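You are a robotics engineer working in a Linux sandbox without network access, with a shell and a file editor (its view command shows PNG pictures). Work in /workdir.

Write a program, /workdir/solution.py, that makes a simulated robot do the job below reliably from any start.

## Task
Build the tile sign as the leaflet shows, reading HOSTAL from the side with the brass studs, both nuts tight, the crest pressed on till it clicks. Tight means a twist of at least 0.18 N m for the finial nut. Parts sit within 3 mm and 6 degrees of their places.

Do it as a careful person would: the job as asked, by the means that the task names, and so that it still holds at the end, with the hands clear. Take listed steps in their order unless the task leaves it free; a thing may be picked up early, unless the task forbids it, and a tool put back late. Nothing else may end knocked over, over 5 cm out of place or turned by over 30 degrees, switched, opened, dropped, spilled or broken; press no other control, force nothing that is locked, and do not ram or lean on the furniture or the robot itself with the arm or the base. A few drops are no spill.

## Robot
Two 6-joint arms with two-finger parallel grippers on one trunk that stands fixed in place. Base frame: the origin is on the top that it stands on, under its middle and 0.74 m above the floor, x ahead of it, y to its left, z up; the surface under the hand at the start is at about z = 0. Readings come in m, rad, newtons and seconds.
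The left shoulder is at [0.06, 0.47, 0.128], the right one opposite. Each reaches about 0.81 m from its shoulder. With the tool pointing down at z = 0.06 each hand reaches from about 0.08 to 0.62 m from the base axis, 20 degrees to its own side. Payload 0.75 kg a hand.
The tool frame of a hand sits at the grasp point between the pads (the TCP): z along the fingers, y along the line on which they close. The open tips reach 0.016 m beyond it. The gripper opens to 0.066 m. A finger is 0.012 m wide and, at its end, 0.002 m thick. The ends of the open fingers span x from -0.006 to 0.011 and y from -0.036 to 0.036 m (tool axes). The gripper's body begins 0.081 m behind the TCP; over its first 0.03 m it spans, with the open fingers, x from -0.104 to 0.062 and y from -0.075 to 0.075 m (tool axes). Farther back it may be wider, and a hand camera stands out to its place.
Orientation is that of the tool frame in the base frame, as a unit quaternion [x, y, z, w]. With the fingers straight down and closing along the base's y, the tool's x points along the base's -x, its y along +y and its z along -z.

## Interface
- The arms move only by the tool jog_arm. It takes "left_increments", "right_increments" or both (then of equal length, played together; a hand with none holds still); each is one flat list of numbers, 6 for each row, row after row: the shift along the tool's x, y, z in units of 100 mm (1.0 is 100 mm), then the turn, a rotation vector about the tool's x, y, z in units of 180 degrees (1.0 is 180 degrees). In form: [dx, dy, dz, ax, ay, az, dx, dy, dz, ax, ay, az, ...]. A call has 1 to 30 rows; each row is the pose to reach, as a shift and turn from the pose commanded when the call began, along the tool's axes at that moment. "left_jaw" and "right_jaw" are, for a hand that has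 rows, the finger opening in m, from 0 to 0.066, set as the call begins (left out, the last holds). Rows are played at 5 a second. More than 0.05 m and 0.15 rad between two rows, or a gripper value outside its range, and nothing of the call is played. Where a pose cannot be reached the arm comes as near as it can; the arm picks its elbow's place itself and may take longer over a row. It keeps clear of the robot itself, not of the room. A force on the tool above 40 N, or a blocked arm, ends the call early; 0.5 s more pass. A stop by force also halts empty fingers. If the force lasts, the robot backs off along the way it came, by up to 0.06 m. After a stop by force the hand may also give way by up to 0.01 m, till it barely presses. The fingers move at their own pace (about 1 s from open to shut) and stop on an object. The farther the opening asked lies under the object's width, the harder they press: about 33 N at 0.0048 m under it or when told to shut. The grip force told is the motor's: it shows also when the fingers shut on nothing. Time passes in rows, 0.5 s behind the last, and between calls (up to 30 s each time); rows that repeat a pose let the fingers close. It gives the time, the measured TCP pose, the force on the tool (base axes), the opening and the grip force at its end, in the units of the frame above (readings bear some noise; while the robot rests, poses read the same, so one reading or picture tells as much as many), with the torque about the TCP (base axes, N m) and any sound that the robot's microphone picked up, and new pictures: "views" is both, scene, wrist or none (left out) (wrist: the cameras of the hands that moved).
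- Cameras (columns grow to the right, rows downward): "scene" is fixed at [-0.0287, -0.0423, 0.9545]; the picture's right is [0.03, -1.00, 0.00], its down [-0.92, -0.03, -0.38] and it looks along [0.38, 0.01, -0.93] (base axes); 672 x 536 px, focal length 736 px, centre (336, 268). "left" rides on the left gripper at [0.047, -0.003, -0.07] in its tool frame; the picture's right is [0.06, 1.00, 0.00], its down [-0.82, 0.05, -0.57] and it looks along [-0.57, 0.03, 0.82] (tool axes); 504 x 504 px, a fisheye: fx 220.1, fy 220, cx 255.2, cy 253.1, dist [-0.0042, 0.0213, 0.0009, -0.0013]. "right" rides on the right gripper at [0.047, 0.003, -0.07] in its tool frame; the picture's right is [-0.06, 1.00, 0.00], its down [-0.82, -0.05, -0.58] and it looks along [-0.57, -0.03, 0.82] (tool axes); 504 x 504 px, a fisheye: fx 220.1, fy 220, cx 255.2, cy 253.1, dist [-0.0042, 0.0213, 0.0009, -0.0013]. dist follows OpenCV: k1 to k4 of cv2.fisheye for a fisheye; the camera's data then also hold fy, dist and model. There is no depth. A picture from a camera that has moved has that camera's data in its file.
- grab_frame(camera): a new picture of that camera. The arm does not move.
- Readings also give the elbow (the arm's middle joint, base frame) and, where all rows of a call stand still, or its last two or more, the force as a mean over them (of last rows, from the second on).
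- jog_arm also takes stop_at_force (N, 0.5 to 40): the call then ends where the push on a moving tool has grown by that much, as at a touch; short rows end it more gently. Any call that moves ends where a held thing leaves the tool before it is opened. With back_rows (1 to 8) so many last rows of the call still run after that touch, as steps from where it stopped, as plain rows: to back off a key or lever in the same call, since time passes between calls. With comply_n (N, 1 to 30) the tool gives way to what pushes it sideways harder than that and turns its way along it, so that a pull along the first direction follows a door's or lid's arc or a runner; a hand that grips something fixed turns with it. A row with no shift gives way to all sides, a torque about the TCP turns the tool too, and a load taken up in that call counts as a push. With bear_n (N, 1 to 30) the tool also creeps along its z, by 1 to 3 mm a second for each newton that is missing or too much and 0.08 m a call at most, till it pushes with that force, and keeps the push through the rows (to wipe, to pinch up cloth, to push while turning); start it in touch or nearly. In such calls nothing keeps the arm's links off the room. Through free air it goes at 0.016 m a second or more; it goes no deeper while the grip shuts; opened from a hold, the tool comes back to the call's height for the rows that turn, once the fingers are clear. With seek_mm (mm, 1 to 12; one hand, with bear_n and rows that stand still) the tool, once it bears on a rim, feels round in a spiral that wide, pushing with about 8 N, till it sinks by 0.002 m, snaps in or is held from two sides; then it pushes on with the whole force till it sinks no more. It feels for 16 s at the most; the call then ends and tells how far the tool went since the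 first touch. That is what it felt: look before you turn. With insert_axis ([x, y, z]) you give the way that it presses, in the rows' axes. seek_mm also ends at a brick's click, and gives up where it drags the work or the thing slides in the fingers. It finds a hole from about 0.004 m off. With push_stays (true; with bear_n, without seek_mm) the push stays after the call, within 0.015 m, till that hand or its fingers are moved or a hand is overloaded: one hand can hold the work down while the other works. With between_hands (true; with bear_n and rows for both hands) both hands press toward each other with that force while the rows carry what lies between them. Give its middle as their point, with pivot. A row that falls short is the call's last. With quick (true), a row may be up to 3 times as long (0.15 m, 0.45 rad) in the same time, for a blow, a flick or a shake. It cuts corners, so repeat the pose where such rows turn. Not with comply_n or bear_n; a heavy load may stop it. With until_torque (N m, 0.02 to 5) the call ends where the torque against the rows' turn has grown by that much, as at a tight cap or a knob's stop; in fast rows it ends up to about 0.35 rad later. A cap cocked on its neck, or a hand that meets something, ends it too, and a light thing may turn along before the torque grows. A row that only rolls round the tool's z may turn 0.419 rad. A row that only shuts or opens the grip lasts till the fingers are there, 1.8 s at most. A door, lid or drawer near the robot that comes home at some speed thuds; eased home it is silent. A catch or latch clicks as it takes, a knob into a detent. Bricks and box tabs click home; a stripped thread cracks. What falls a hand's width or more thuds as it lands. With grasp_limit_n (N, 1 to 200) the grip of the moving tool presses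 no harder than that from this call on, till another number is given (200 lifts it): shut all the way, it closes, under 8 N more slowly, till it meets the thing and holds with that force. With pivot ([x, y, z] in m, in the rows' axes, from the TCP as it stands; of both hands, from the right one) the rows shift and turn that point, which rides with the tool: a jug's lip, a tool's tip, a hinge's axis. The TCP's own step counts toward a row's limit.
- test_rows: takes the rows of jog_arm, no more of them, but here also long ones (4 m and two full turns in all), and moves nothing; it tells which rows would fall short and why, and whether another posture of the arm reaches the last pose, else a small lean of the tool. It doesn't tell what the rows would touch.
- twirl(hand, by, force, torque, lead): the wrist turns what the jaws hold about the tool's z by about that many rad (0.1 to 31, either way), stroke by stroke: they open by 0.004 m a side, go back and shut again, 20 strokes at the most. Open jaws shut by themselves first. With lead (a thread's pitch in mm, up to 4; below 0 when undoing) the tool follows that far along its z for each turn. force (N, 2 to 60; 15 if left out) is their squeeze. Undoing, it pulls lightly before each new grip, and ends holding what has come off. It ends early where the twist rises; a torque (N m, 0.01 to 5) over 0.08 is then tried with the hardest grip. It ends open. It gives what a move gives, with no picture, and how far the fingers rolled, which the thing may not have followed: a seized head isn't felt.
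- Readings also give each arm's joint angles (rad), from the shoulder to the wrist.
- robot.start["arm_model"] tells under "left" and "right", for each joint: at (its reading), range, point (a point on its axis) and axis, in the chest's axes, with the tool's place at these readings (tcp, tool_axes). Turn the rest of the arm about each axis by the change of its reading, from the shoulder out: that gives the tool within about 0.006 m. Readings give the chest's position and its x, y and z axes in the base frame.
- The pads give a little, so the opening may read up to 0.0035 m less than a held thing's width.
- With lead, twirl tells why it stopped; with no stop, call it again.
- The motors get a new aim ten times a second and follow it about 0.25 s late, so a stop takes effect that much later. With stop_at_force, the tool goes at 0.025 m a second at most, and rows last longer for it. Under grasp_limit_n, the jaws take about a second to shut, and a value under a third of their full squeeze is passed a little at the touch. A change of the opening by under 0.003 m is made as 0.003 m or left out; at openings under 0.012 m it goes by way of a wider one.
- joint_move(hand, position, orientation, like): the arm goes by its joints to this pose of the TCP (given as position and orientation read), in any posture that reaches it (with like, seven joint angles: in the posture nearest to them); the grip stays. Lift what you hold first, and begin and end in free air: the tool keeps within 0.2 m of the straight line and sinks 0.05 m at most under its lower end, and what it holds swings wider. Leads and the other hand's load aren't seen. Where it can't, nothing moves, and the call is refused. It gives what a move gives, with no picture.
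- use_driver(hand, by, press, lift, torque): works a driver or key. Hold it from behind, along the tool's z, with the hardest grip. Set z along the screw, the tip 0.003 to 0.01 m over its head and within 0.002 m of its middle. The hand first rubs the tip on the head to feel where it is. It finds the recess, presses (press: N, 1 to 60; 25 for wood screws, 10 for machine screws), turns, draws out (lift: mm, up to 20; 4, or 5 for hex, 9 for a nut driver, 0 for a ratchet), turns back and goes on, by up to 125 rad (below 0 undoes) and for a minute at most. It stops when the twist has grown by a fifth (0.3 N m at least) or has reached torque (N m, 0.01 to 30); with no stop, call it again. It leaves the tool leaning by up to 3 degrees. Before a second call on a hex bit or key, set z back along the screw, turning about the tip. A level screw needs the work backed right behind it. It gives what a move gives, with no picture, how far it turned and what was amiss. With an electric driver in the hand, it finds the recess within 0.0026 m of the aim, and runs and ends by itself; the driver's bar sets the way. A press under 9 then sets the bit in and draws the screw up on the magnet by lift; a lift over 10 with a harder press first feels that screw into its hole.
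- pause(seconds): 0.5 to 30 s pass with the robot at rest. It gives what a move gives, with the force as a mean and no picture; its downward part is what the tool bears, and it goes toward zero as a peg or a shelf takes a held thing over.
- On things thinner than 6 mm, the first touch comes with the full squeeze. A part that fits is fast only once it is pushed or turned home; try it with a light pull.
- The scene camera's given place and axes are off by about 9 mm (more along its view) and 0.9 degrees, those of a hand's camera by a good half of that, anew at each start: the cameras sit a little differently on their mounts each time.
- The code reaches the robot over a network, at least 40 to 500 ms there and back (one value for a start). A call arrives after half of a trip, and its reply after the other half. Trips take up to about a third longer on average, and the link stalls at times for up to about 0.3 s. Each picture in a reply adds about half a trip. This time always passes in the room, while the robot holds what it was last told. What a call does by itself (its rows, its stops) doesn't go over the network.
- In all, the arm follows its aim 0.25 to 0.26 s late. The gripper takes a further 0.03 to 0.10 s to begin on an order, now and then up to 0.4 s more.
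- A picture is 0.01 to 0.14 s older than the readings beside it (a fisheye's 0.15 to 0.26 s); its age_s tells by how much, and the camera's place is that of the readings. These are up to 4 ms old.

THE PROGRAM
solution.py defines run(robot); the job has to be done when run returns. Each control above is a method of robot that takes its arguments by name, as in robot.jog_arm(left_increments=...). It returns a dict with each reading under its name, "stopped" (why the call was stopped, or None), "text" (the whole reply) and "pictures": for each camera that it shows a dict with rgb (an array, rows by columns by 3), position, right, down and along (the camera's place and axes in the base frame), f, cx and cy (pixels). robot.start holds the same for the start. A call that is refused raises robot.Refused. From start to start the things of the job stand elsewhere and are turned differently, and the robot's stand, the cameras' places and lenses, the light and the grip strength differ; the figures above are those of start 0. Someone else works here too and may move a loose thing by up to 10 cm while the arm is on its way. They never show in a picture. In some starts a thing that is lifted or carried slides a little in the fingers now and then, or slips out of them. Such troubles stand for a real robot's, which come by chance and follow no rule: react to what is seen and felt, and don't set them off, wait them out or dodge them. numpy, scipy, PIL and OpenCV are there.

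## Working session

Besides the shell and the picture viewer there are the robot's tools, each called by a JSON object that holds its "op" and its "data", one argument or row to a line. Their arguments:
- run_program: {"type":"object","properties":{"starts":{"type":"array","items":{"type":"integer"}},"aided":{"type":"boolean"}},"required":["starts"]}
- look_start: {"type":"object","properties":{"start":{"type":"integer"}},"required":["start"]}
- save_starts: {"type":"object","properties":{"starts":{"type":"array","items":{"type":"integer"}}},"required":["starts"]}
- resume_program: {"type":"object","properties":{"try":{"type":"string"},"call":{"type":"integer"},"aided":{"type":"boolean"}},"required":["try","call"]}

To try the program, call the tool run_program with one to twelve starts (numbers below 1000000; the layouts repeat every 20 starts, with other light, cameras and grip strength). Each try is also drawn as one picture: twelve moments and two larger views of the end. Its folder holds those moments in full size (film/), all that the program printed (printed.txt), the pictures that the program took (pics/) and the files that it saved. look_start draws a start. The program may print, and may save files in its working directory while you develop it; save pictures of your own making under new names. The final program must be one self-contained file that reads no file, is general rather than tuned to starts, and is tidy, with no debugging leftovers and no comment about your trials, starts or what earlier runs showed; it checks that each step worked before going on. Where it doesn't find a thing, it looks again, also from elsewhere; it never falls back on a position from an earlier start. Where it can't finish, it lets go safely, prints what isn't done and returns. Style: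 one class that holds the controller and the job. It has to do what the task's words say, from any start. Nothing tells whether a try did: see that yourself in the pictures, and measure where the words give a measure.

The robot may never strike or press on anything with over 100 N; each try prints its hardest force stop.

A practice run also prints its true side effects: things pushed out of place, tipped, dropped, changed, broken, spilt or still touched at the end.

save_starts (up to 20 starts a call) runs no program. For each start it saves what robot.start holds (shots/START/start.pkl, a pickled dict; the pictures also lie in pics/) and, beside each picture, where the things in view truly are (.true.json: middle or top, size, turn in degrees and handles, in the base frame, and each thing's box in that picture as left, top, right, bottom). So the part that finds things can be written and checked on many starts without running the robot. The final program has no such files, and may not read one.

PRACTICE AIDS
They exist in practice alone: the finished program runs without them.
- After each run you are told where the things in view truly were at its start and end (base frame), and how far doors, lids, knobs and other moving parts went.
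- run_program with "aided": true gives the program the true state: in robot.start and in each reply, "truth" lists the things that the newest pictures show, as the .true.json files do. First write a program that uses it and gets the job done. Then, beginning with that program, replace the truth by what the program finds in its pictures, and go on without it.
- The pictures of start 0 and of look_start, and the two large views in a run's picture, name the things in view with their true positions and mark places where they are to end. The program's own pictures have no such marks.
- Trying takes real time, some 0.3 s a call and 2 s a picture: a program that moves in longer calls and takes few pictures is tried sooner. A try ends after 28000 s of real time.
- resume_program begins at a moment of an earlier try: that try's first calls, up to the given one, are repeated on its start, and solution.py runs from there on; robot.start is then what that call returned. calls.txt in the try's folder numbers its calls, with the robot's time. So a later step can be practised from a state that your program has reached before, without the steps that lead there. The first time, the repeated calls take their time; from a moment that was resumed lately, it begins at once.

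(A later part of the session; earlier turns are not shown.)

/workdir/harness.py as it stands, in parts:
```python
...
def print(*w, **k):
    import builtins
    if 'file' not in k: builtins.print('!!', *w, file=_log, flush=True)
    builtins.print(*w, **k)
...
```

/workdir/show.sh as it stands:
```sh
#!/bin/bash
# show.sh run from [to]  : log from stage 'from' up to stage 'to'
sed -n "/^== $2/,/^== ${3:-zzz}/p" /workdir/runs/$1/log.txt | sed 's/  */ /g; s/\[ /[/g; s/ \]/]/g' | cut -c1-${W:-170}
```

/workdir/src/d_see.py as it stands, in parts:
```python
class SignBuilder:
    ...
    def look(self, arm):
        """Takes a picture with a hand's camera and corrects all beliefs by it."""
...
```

```bash
cd /workdir; W=150 ./show.sh 031_start81 'O at' 'S at' | grep -v "reach \|refit\|creep\|jaws" | sed -n '5,75p'
```

```text
 #73 look24 r stand:94/145 O:100/88
 #75 look25 r stand:100/96 O:83/84
 DROP O [415. -343.4 52.1]
!! O: the O slipped out of the fingers
 #88 look26 l stand:80/200
 #89 travel r to[217.3 -360.9 253.5] q[37. -31. 114. -5. 95. 33.] droop[-4.9 -2.7 7.8 3.1 1.5 -4.7]
 #90 look27 r stand:93/275
 #91 travel l to[219.6 109. 210.3] q[-67. 7. 83. 1. 92. -65.] droop[-3.3 14.2 16.5 -0.9 -5.4 -4.2]
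 #92 look28 l stand:94/294
 #93 travel l to[300.4 110.3 202.4] q[-71. 6. 95. 37. 72. -79.] droop[-1.3 12.7 9.3 -5.2 1.5 2.4]
 #94 look29 l stand:95/560
 #95 travel l to[420.6 253.2 207.4] q[-34. 7. 85. 7. 81. -33.] droop[4.6 13.7 16.1 -2.3 0.6 0.4]
 #96 look30 l stand:91/176
 #97 travel l to[239.5 298.8 196.1] q[-73. -33. 136. 42. 71. -84.] droop[8.1 -5.8 7.3 -11.5 -4.6 8.6]
 #98 look31 l stand:95/264
 #99 travel l to[220.6 360.1 245.7] q[-34. -30. 114. 1. 98. -33.] droop[-0.9 8.7 12.3 -0.5 -2.2 -2.9]
 #100 travel r to[218.6 -108.3 210.6] q[69. 7. 83. -5. 89. 65.] droop[1.2 17.4 12.9 0.9 -0.1 3.4]
 #101 look32 r stand:100/413
 #102 travel r to[300. -110.3 203.3] q[73. 6. 95. -40. 69. 78.] droop[-2.2 9.9 9.6 9.5 -0.8 -6.2]
 #103 look33 r stand:98/865 crest:24/17
 #104 travel r to[420.7 -252. 207.] q[36. 8. 85. -11. 79. 32.] droop[-1.3 15.8 11.8 -2.9 2.3 4.8]
 #105 look34 r stand:93/314
 #106 travel r to[238.6 -299.3 194.7] q[75. -32. 136. -46. 69. 84.] droop[-3.1 -1.3 4.2 10.3 0.9 -6.9]
 #107 look35 r stand:98/681 crest:59/34
 #108 travel r to[220.6 -360. 245.8] q[37. -30. 114. -5. 96. 32.] droop[12. 12.4 9.5 -6. 2.4 14.3]
 find O [419.3 -346.8 12.4] [0.12, -0.01, 0.99] 221 240
 #109 travel r to[384.9 -384. 162.2] q[9. -24. 138. 27. 28. -34.] droop[5.9 11. 5.5 -22.9 6.7 24.8]
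 #110 look36 r stand:86/322 O:95/107
 #111 travel r to[462.2 -440.8 123.] q[-15. 19. 101. 45. 82. -46.] droop[-1.3 16.1 11. -7. -6.6 1.5]
 #112 look37 r stand:90/242 O:90/73
 #114 travel r to[420.9 -286.7 148.2] q[48. 27. 82. -46. 101. 93.] droop[-2.7 21.3 8.6 5.8 -2.8 -0.1]
 #115 look38 r stand:69/108 O:90/81
 find O [319.2 -543.3 4.2] [0.99, 0.11, 0.02] 7 23
 find O [243.4 -538.8 7.8] [0.99, -0.06, -0.08] 8 24
 find O [262.7 -504.7 53.2] [0.42, 0.91, -0.03] 25 53
 find O [417.3 -344.2 23.2] [0.09, -0.01, 1.0] 154 286
 plan O r:start:5 r:air:79 l:air:86 l:goal:15
 #118 travel r to[405. -340.1 147.4] q[24. 1. 105. -8. 69. -69.] droop[-1.4 19.1 8.8 3.8 -0.4 -4.]
 #119 look39 r stand:93/108 O:88/68
 #121 look40 r stand:97/76 O:65/72
 plan O r:start:7 r:air:98 l:air:68 l:goal:15
 #129 travel r to[285.6 82. 284.5] q[59. 19. 97. 125. 47. 18.] droop[2.3 16.8 10.9 -7.8 -9.5 2.2]
 #130 look41 r O:94/34 O@[-81.6 163.8 272.][-24.8 104.5 122.4]
 #131 travel l to[349. 200.2 279.2] q[-18. 11. 87. -60. 104. -67.] droop[-0.1 20.4 8. 10.4 0.7 0.2]
 #132 look42 l stand:88/237 O:86/103 O@[-83.9 161.8 270.3][-24.9 106.3 121.2]
 #134 travel l to[271.6 193.3 310.8] q[-27. -28. 126. -69. 56. -68.] droop[-1.7 13.1 10.5 7.1 -2.1 -10.4]
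 #135 look43 l stand:77/173 O:100/19 O@[-82.7 161.3 269.2][-24.7 106.6 121.]
 #137 look44 l stand:79/160 O:100/20 O@[-82.8 161.1 268.6][-24.3 106.6 121.2]
 #143 travel r to[215.5 -361. 254.2] q[37. -30. 114. -5. 95. 32.] droop[-0.5 -2.4 9.4 3.8 1.2 -0.7]
 plan O l:start:70 l:goal:15
 #145 travel l to[365.4 -6.9 190.4] q[-55. 37. 43. -7. 89. 36.] droop[1.3 20.7 15.6 -3.7 0.1 0.3]
 #146 look45 l stand:93/194 O:97/62 O@[-3.3 80.6 106.2][-0.4 -0. 0.2]
 #149 travel r to[252.9 -62.8 115.3] q[80. 5. 130. -111. 32. -18.] droop[1.3 14.4 6.4 14.7 -0.6 -15.8]
 #150 look46 r stand:97/637 O:100/103 O@[2.4 84.3 106.7][-0.2 -0.4 -0.1]
 #154 look47 l stand:94/211 O:98/66 O@[-1. 82.1 80.4][-0. 0.2 -0.4]
 #155 look48 r stand:96/631 O:95/117 O@[-1. 82.3 80.8][-0.1 0.2 -0.4]
 #161 look49 l stand:92/202 O:95/63 O@[0. 83.5 63.2][0. 0.2 0.2]
 #162 look50 r stand:96/603 O:93/116 O@[0.1 83.5 63.3][-0.1 0.1 0.2]
 #168 look51 l stand:87/363 O:95/64 O@[0.4 84. 15.8][0. -0. 0.]
== S at call 168 clock 317.2 real 281
```

View /workdir/runs/031_start81/film.png

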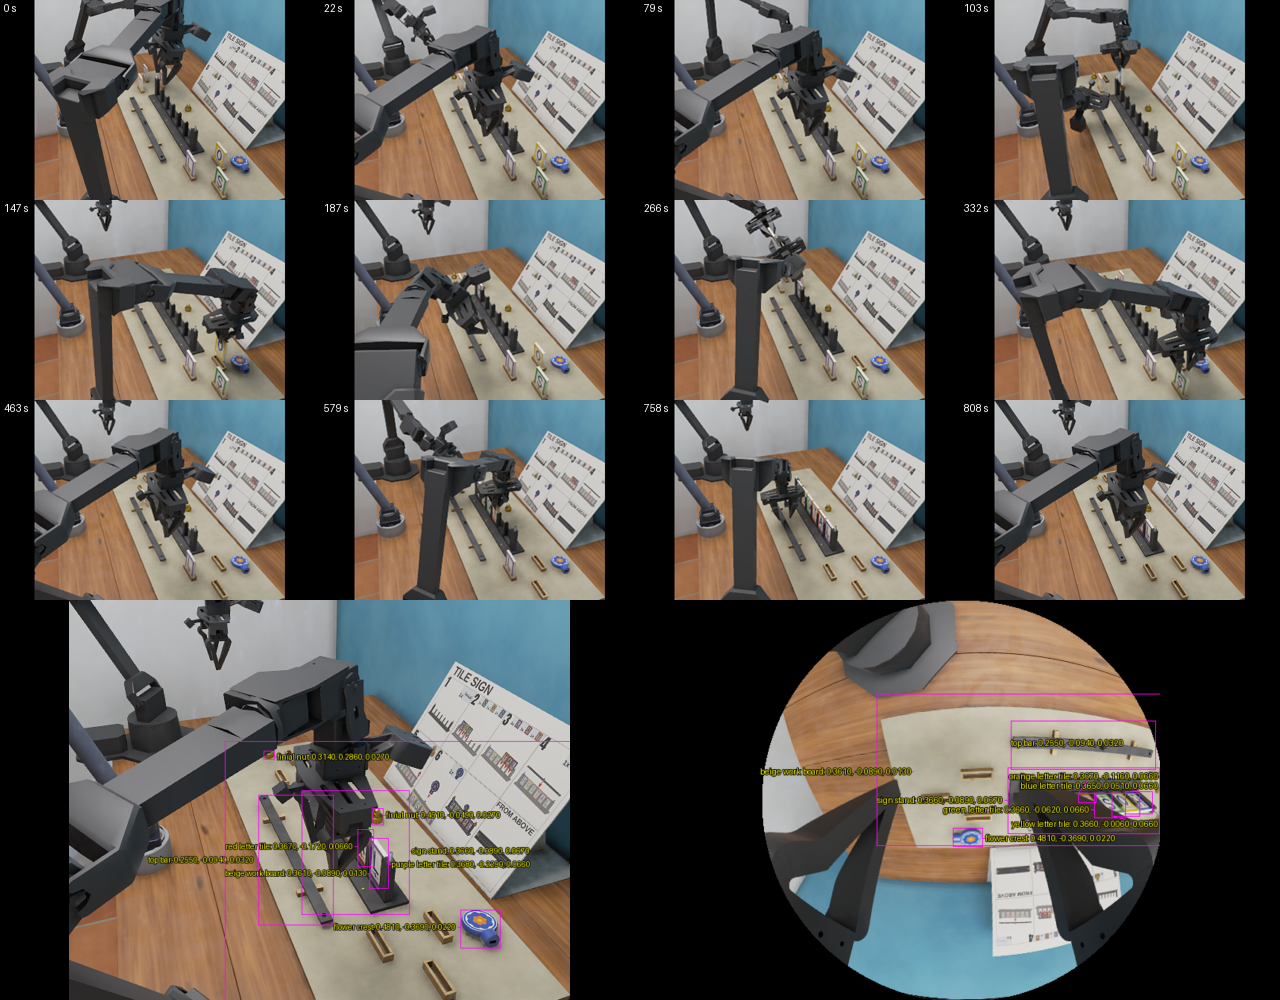

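```bash
cd /workdir; for r in 83 84 86 87; do echo "#### $r"; grep -n "DROP\|!!" runs/031_start$r/log.txt | cut -c1-110 | uniq -f1 | head -16; done; python - <<'E'
import cv2,glob,numpy as np
ims=[]
for r in (84,86,87,82):
    f=sorted(glob.glob(f'runs/031_start{r}/film/*'))
    print(f[-3:])
E
```

```text
#### 83
82:   DROP H [363.4 167.4 153.3]
84:!! H: the H slipped out of the fingers
280:   DROP T [316.2 195.7  51.7]
281:!! T: the T slipped out of the fingers
560:   DROP first nut [ 409.7 -208.   167.7]
562:!! first nut: the first nut slipped out of the fingers
632:!! first nut: no chain of grasps takes the first nut to its place
1062:   DROP crest [439.4  33.9  56.8]
1063:!! crest: the crest slipped out of the fingers
1319:!! The sign is built.
1323:!! calls 1015 looks 256 real 1270
#### 84
125:   DROP O [ 412.9 -300.3  128.6]
127:!! O: the O slipped out of the fingers
354:   DROP L [ 308.7 -384.5   51.2]
355:!! L: the L slipped out of the fingers
450:   DROP bar [ 363.7 -129.9  137.1]
451:!! bar: the bar slipped out of the fingers
508:!! bar: the bar does not sit in its place
796:!! second nut: the second nut slipped out of the fingers
882:!! second nut: no chain of grasps takes the second nut to its place
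907:!! Stopped, as the second nut could not be fitted. Not fitted: second nut, crest.
920:!! calls 785 looks 214 real 1024
#### 86
79:   DROP H [333.7 252.  165. ]
81:!! H: the H slipped out of the fingers
171:!! H: the H was not found
235:!! H: the H is not where it seemed to be
344:!! H: the H was not found
406:!! H: the H is not where it seemed to be
502:!! H: the H was not found
686:!! H: the H is not where it seemed to be
791:!! H: the H was not found
792:!! Stopped, as the H could not be fitted. Not fitted: H, O, S, T, A, L, bar, first nut, second nut, crest.
796:!! calls 652 looks 295 real 1271
#### 87
202:   DROP T [285.9 215.9 137. ]
204:!! T: the T slipped out of the fingers
254:!! T: no chain of grasps takes the T to its place
374:!! Stopped, as the T could not be fitted. Not fitted: T, A, L, bar, first nut, second nut, crest.
381:!! calls 297 looks 77 real 432
['runs/031_start84/film/09_1054s.png', 'runs/031_start84/film/10_1298s.png', 'runs/031_start84/film/11_1500s.png']
['runs/031_start86/film/09_1120s.png', 'runs/031_start86/film/10_1317s.png', 'runs/031_start86/film/11_1523s.png']
['runs/031_start87/film/09_366s.png', 'runs/031_start87/film/10_458s.png', 'runs/031_start87/film/11_551s.png']
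['runs/031_start82/film/09_777s.png', 'runs/031_start82/film/10_863s.png', 'runs/031_start82/film/11_966s.png']
```

```bash
cd /workdir; cat > zs.py <<'E'
import sys,cv2,numpy as np
# zs.py run:look[:x0,y0,x1,y1] ... -> v/a.jpg (each 500 px wide)
ims=[]
for a in sys.argv[1:]:
    p=a.split(':'); im=cv2.imread(f'runs/{p[0]}/looks/{int(p[1]):03d}.jpg')
    c=list(map(int,p[2].split(','))) if len(p)>2 else [124,0,884,760]
    im=cv2.resize(im[c[1]:c[3],c[0]:c[2]],(500,500),interpolation=cv2.INTER_AREA); cv2.putText(im,p[0][-2:]+':'+p[1],(5,22),0,.8,(255,0,255),2); ims.append(im)
w=3 if len(ims)>4 else 2
while len(ims)%w: ims.append(ims[0]*0)
cv2.imwrite('v/a.jpg',np.vstack([np.hstack(ims[i:i+w]) for i in range(0,len(ims),w)]),[1,88])
E
f(){ sed -n "$2p" runs/031_start$1/log.txt | grep "look\|find\|!!\|plan" | sed 's/  */ /g' | cut -c1-110; echo; }; f 84 865,883; f 86 195,236; f 87 228,255; f 83 606,633
```

```text
 find second nut [349. 319.4 12.7] [0.4, 0.85, -0.35] 65 184
 find second nut [346.3 319.8 10.6] [0.5, 0.87, 0.02] 83 170
 find second nut [331.3 310.2 12. ] [0.62, 0.66, -0.43] 40 125
 plan second nut l:start:40 l:board:45 l:board:0 l:goal:0
 #731 look211 l stand:100/56 secon:90/86
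 #733 look212 l secon:84/93
!! second nut: no chain of grasps takes the second nut to its place

 #154 look68 r stand:99/156
 #156 look69 l stand:96/379
 #158 look70 l stand:90/374 bar:19/26
 #160 look71 l crest:38/24
 #162 look72 l stand:94/229
 #165 look73 r 
 #167 look74 r stand:96/562 crest:57/54
 #169 look75 r 
 #171 look76 r stand:88/247 A:56/16
 find H [385.5 247.2 29.1] [0.72, -0.65, -0.24] 60 202
 find H [340.2 307.3 24.6] [0.76, -0.33, 0.56] 159 321
 find H [344.1 302.8 17.3] [0.87, -0.08, 0.49] 100 243
 find H [395.1 256.5 23.6] [0.76, -0.01, 0.65] 65 210
 find H [358.9 254.3 35.7] [0.61, 0.49, 0.63] 142 336
 find H [368. 319.1 44.3] [0.77, 0.59, 0.23] 61 340
 find H [404.1 311.1 47.1] [0.79, -0.6, -0.1] 87 182
 find H [362.3 248.7 35.4] [0.78, -0.62, -0.06] 64 207
 find H [340.8 302. 14.3] [0.81, -0.07, 0.59] 111 270
 find H [385.1 247.4 28.9] [0.73, -0.65, -0.22] 60 207
 find H [339.2 308.4 27.5] [0.78, -0.29, 0.56] 139 329
 find H [392.4 258.7 28.9] [0.96, 0.19, -0.21] 60 225
 find H [337.5 308.6 26.5] [0.7, -0.48, 0.53] 262 370
 find H [384. 248.9 32.4] [0.71, -0.66, -0.23] 64 252
 find H [411. 285.3 30.9] [0.89, -0.37, 0.27] 31 170
 #174 look77 l stand:92/179 H:87/131
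 #176 look78 l stand:80/110 H:75/111
 #178 look79 l stand:93/358 H:67/112 crest:57/47
!! H: the H is not where it seemed to be

 find T [305.9 110.3 15.3] [-1.0, 0.01, -0.0] 292 400
 find T [307.5 185.2 14.9] [-1.0, -0.01, 0.0] 270 372
 find T [ 641.2 -251. 28.2] [-0.85, -0.53, 0.05] 15 148
 find T [ 164.2 -461.2 2.7] [0.99, 0.09, -0.1] 2 21
 find T [ 162.2 -538.2 4. ] [1.0, 0.04, 0.0] 9 32
 find T [ 178.8 -446. 23.5] [0.99, 0.14, -0.1] 30 61
 find T [ 165.9 -524.8 22.8] [0.98, 0.15, -0.1] 0 15
 find T [380.7 580.7 -3.8] [0.15, -0.13, 0.98] 12 121
 find T [687.2 310.4 29.4] [-0.52, 0.77, -0.37] 11 247
 find T [ 681.2 -278.2 15.4] [-0.01, 1.0, -0.1] 40 204
 find T [ 645.4 -242.3 25.5] [-0.65, 0.75, 0.1] 28 235
 find T [ 621.2 -240.3 25.4] [-0.06, -1.0, -0.02] 11 174
 find T [ 365.2 -591. 27. ] [-0.05, -0.95, 0.32] 14 230
 #189 look54 l stand:95/575 T:99/104
 #191 look55 l stand:98/322 T:81/144
 #194 look56 l stand:85/280 T:95/119
 find T [307.4 185.1 14.1] [-1.0, 0.01, 0.0] 284 295
 find T [306.3 110.9 14.3] [-1.0, 0.0, 0.0] 282 293
 find T [529.6 427.5 67.6] [-0.04, -0.66, -0.75] 4 80
 find T [ 281.4 -413.9 20. ] [0.17, -0.03, 0.98] 10 30
 find T [375.8 547.7 -1.2] [-0.0, -0.0, 1.0] 0 4
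 find T [502.3 523.9 14.7] [0.11, 0.98, 0.13] 15 60
 find T [525.4 445. 76.9] [0.02, -0.73, -0.69] 2 83
!! T: no chain of grasps takes the T to its place

 #495 look131 r stand:75/131 first:96/72
 #497 look132 r stand:92/185 first:98/57
 #499 look133 r stand:74/193 first:92/48
 find first nut [ 429.2 -240.6 16.3] [0.28, 0.19, 0.94] 91 216
 find first nut [ 427.8 -241.4 15. ] [-0.27, -0.26, 0.93] 95 217
 find first nut [ 426.6 -237. 31.3] [-0.5, 0.21, -0.84] 88 167
 find first nut [ 446.7 -232.6 29.8] [-0.33, 0.74, -0.59] 36 150
 find first nut [ 426.5 -230.9 28.4] [-0.93, 0.06, -0.37] 158 182
 find first nut [ 425.7 -247.9 34.2] [-0.92, 0.25, -0.31] 49 178
 find first nut [ 424.9 -247. 36.6] [-0.91, 0.24, -0.34] 48 165
 find first nut [ 428.6 -247.7 19.5] [-0.98, 0.08, 0.19] 72 193
 find first nut [ 437.8 -247.1 33.1] [-0.83, -0.04, -0.56] 63 160
 find first nut [ 437.8 -244.1 33.1] [-0.83, 0.01, -0.55] 54 181
 find first nut [ 445.2 -232.1 28.7] [-0.83, 0.11, -0.54] 33 145
 find first nut [ 426.4 -231. 28.7] [-0.87, 0.3, -0.38] 165 190
 find first nut [ 426.4 -230.9 28.7] [0.87, -0.32, -0.38] 163 181
 find first nut [ 427.6 -238.5 30.9] [0.39, -0.2, -0.9] 75 160
 find first nut [ 428.5 -243.5 32. ] [0.34, -0.66, -0.67] 51 153
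 find first nut [ 433.8 -246.6 34. ] [0.48, -0.55, -0.68] 70 171
 find first nut [ 437.2 -247. 33.2] [0.68, -0.42, -0.6] 65 171
 find first nut [ 436.4 -241.3 30.4] [0.61, -0.3, -0.73] 71 155
 find first nut [ 445. -233.3 30.3] [0.76, -0.35, -0.55] 38 171
 find first nut [ 426.4 -230.9 28.6] [0.77, -0.53, -0.37] 152 182
!! first nut: no chain of grasps takes the first nut to its place
```

```bash
cd /workdir; python zs.py 031_start84:212 031_start86:77 031_start86:78 031_start87:54 031_start87:56 031_start83:132
```

```text
(no output)
```

View /workdir/v/a.jpg

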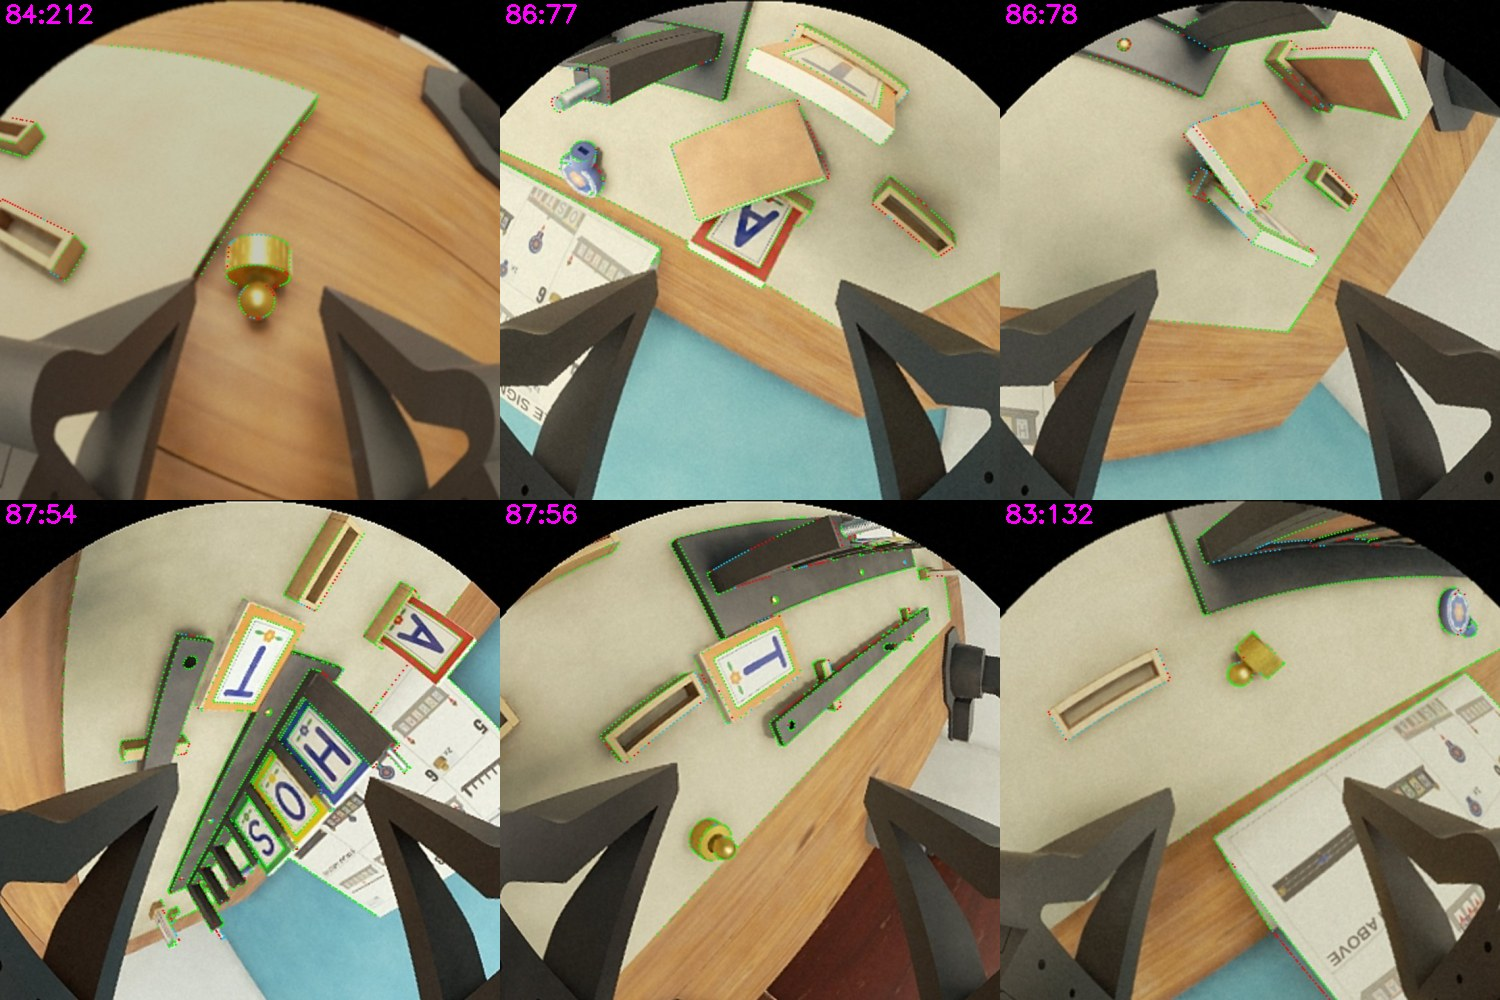

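```bash
cd /workdir; g(){ grep -n -B$2 "left the tool" runs/031_start$1/log.txt | sed 's/  */ /g' | grep -v "refit" | cut -c1-140; echo; }; g 83 9; g 84 22; sed -n 505,509p runs/031_start84/log.txt | cut -c1-150
```

```text
1120- #860 look214 l stand:81/536 crest:77/133
1121- #861 reach l by[ -9. -13.9 -18.4] err[ 0.3 -0.3 -2.2][ 0.3 -0.1 -0.1] F[ 6. -3.8 -0.1]
1122- #862 look215 l stand:91/495 crest:82/125
1123- #863 reach l by[ -8.2 -11. -14.6] err[1.1 0.7 4.1][-0.3 -0.1 0.1] F[-1. 0. 1.4]
1124- #864 reach l by[-1.1 -0.7 -4.1] err[ 0.1 0.4 -1.4][-0.1 0.3 0.1] F[-1.4 1.3 0.5]
1125- #865 reach l by[-2.2 -3.5 -3.2] err[-1.5 -1.5 0.6][-0.1 0.1 -0.1] F[-0.4 -0.1 0.9]
1126- #866 reach l by[ 1.5 1.5 -0.6] err[-0.9 -1.5 -0.9][-0.2 0.1 0.1] F[ 1.5 -0.1 2.9]
1127- #867 reach l by[0.9 1.5 0.9] err[-0. 0.7 -0.8][ 0.4 0. -0. ] F[-3.4 2.3 0.9]
1128- #868 jaws l 0.0 -> 53.7 32.4N
1129: #869 ** jog_arm {'stopped': 'stopped in row 7 (left hand): the held thing left the tool; the commanded pose is now the measured one'}
--
1190- #910 reach l by[ -9. -13. -18.] err[ 0.3 0.9 -0.2][-0. -0.2 0.2] F[-1.2 0.4 1.4]
1191- #911 reach l by[-2.4 -4. -4.5] err[-0.4 -1.4 0.6][-0.2 -0.1 -0.1] F[-3.3 2.3 0.7]
1192- #912 reach l by[ 0.4 1.4 -0.6] err[-0.5 -1. -1.4][0.2 0.4 0.2] F[ 1.5 -3. 3.8]
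1193- #913 reach l by[0.5 1. 1.4] err[-1.2 0.2 -1. ][-0.1 0. -0.5] F[ 4.1 -3.8 0.2]
1194- #914 reach l by[ 1.2 -0.2 1. ] err[2. 1.1 1.8][ 0.4 -0.1 0.3] F[-0.7 0.9 -0.3]
1195- #915 reach l by[-2. -1.1 -1.8] err[ 0.9 0.7 -1. ][-0.1 -0.1 0.4] F[ 4.4 -3.1 0. ]
1196- #916 jaws l 0.0 -> 53.7 32.0N
1197- #917 reach l by[ 0. 0. 40.] err[-2.4 0.5 -5.2][ 0.2 0.4 -0.4] F[ 1.5 0.5 -2.4]
1198- plan crest l:start:39 l:board:38 l:board:37 l:goal:60
1199: #918 ** jog_arm {'stopped': 'stopped in row 6 (left hand): the held thing left the tool; the commanded pose is now the measured one'}

773- #683 travel l to[439.1 365.6 90.2] q[ 4. 21. 99. -41. 84. 59.] droop[-1.3 31.4 -4.4 5.3 2.5 0.4]
774- #684 look195 l stand:90/71 first nut@[ 0.2 -177.1 98. ][0. 0. 0.1]
775- find second nut [376.8 326.8 -0.9] [-0.21, -0.31, 0.93] 82 204
776- find second nut [373.1 320. -0.5] [0.08, 0.15, 0.99] 66 211
777- find second nut [372.7 312.3 16.9] [-0.89, 0.07, -0.44] 121 194
778- find second nut [372.7 313.1 16.5] [-0.89, -0.05, -0.45] 116 183
779- find second nut [387.4 324.2 17. ] [-0.82, 0.0, -0.57] 34 176
780- find second nut [378.7 325.9 16.9] [-0.89, 0.04, -0.45] 35 194
781- find second nut [378.1 335.1 15.7] [-0.94, -0.07, -0.32] 48 185
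782- find second nut [375. 330.7 15.6] [-0.7, -0.05, -0.71] 50 135
783- find second nut [363.7 328.2 18.4] [-0.85, 0.07, -0.51] 46 179
784- find second nut [362.3 319.9 22.3] [-0.76, 0.02, -0.65] 43 170
785- plan second nut l:start:19 l:air:73 r:air:59 r:board:30 l:board:0 l:goal:0
786- #685 jaws l 44.0 -> 44.0 0.0N
787- #686 travel l to[373.6 296.3 71.4] q[-37. 16. 102. 15. 78. 57.] droop[ 1.9 28.6 9.7 0.5 -7.7 1.5]
788- #687 look196 l stand:75/151 secon:80/75
789- #688 reach l by[ 1.2 8.5 -23.1] err[ 2. -2.4 1.6][-0.6 -0. -0.1] F[ 0.1 -0.7 1.2]
790- #689 reach l by[-2. 2.4 -1.6] err[-0.9 0.4 -1.4][ 0.2 -0.2 -0.1] F[ 1. -0.1 1.3]
791- #690 look197 l stand:75/102 secon:71/78
792- #691 reach l by[ 0.1 7.8 -18.5] err[ 0.1 -0.6 2.1][ 0.4 -0.1 0.1] F[ 0.7 -0.4 1.4]
793- #692 reach l by[-0.3 2.7 -7.7] err[ 1. 0.8 -0.3][-0.2 -0.1 0.4] F[0.3 0. 1.1]
794- #693 jaws l 0.0 -> 25.1 27.9N
795: #694 ** jog_arm {'stopped': 'stopped in row 8 (left hand): the held thing left the tool; the commanded pose is now the measured one'}

   #432 look122 l stand:88/420 bar:84/276 bar@[-1.4  1.3 99.4][2.7 0.2 0.7]
   #433 travel r to[ 386.8 -153.8  208.9] q[ 27.  14.  86.  44.  81. -86.] droop[ -0.5  20.3   1.9 -10.6   3.3   2.8]
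   #434 look123 r stand:80/230 bar:94/195 bar@[-1.5  1.2 99.6][ 2.7 -0.1  0.6]
!! bar: the bar does not sit in its place
   #436 jaws l 84.0 -> 66.0 0.0N
```

```bash
cd /workdir; ls; wc -l src/*.py; cat mk.sh
```

```text
ba.py
ba0.pkl
ba2.py
brief.sh
cams0.pkl
cams14.pkl
cfg.json
devlib.py
ed.py
eng.py
forces.py
geo.py
harness.py
log.txt
mk.sh
off.py
p_cal.py
p_crest1.py
p_crest2.py
p_fric.py
p_nut1.py
p_nut2.py
p_nut3.py
paints.pkl
pics
probe1.py
runs
shapes.py
sheet.py
shots
show.sh
solution.py
src
src_v1
src_v2
src_v3
start0
stats.py
supp.py
t1.py
t10.py
t11.py
t12.py
t13.py
t14.py
t15.py
t16.py
t17.py
t18.py
t19.py
t2.py
t20.py
t21.py
t22.py
t23.py
t24.py
t25.py
t26.py
t27.py
t28.py
t29.py
t3.py
t30.py
t31.py
t32.py
t33.py
t34.py
t35.py
t36.py
t37.py
t4.py
t5.py
t6.py
t7.py
t8.py
t9.py
tight.py
v
wander.py
zoom.py
zs.py
  155 src/a_geo.py
  284 src/b_shapes.py
   55 src/c_grasps.py
  557 src/d_see.py
  271 src/e_move.py
  434 src/f_job.py
 1756 total
#!/bin/bash
# usage: mk.sh '{"stop":"O","save":1}'  |  mk.sh final
cd /workdir
cat src/a_geo.py src/b_shapes.py src/c_grasps.py src/d_see.py src/e_move.py src/f_job.py > solution.py
if [ "$1" != final ]; then cat harness.py >> solution.py; echo "${1:-{\}}" > cfg.json; fi
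python -c "import ast;ast.parse(open('solution.py').read())"
```

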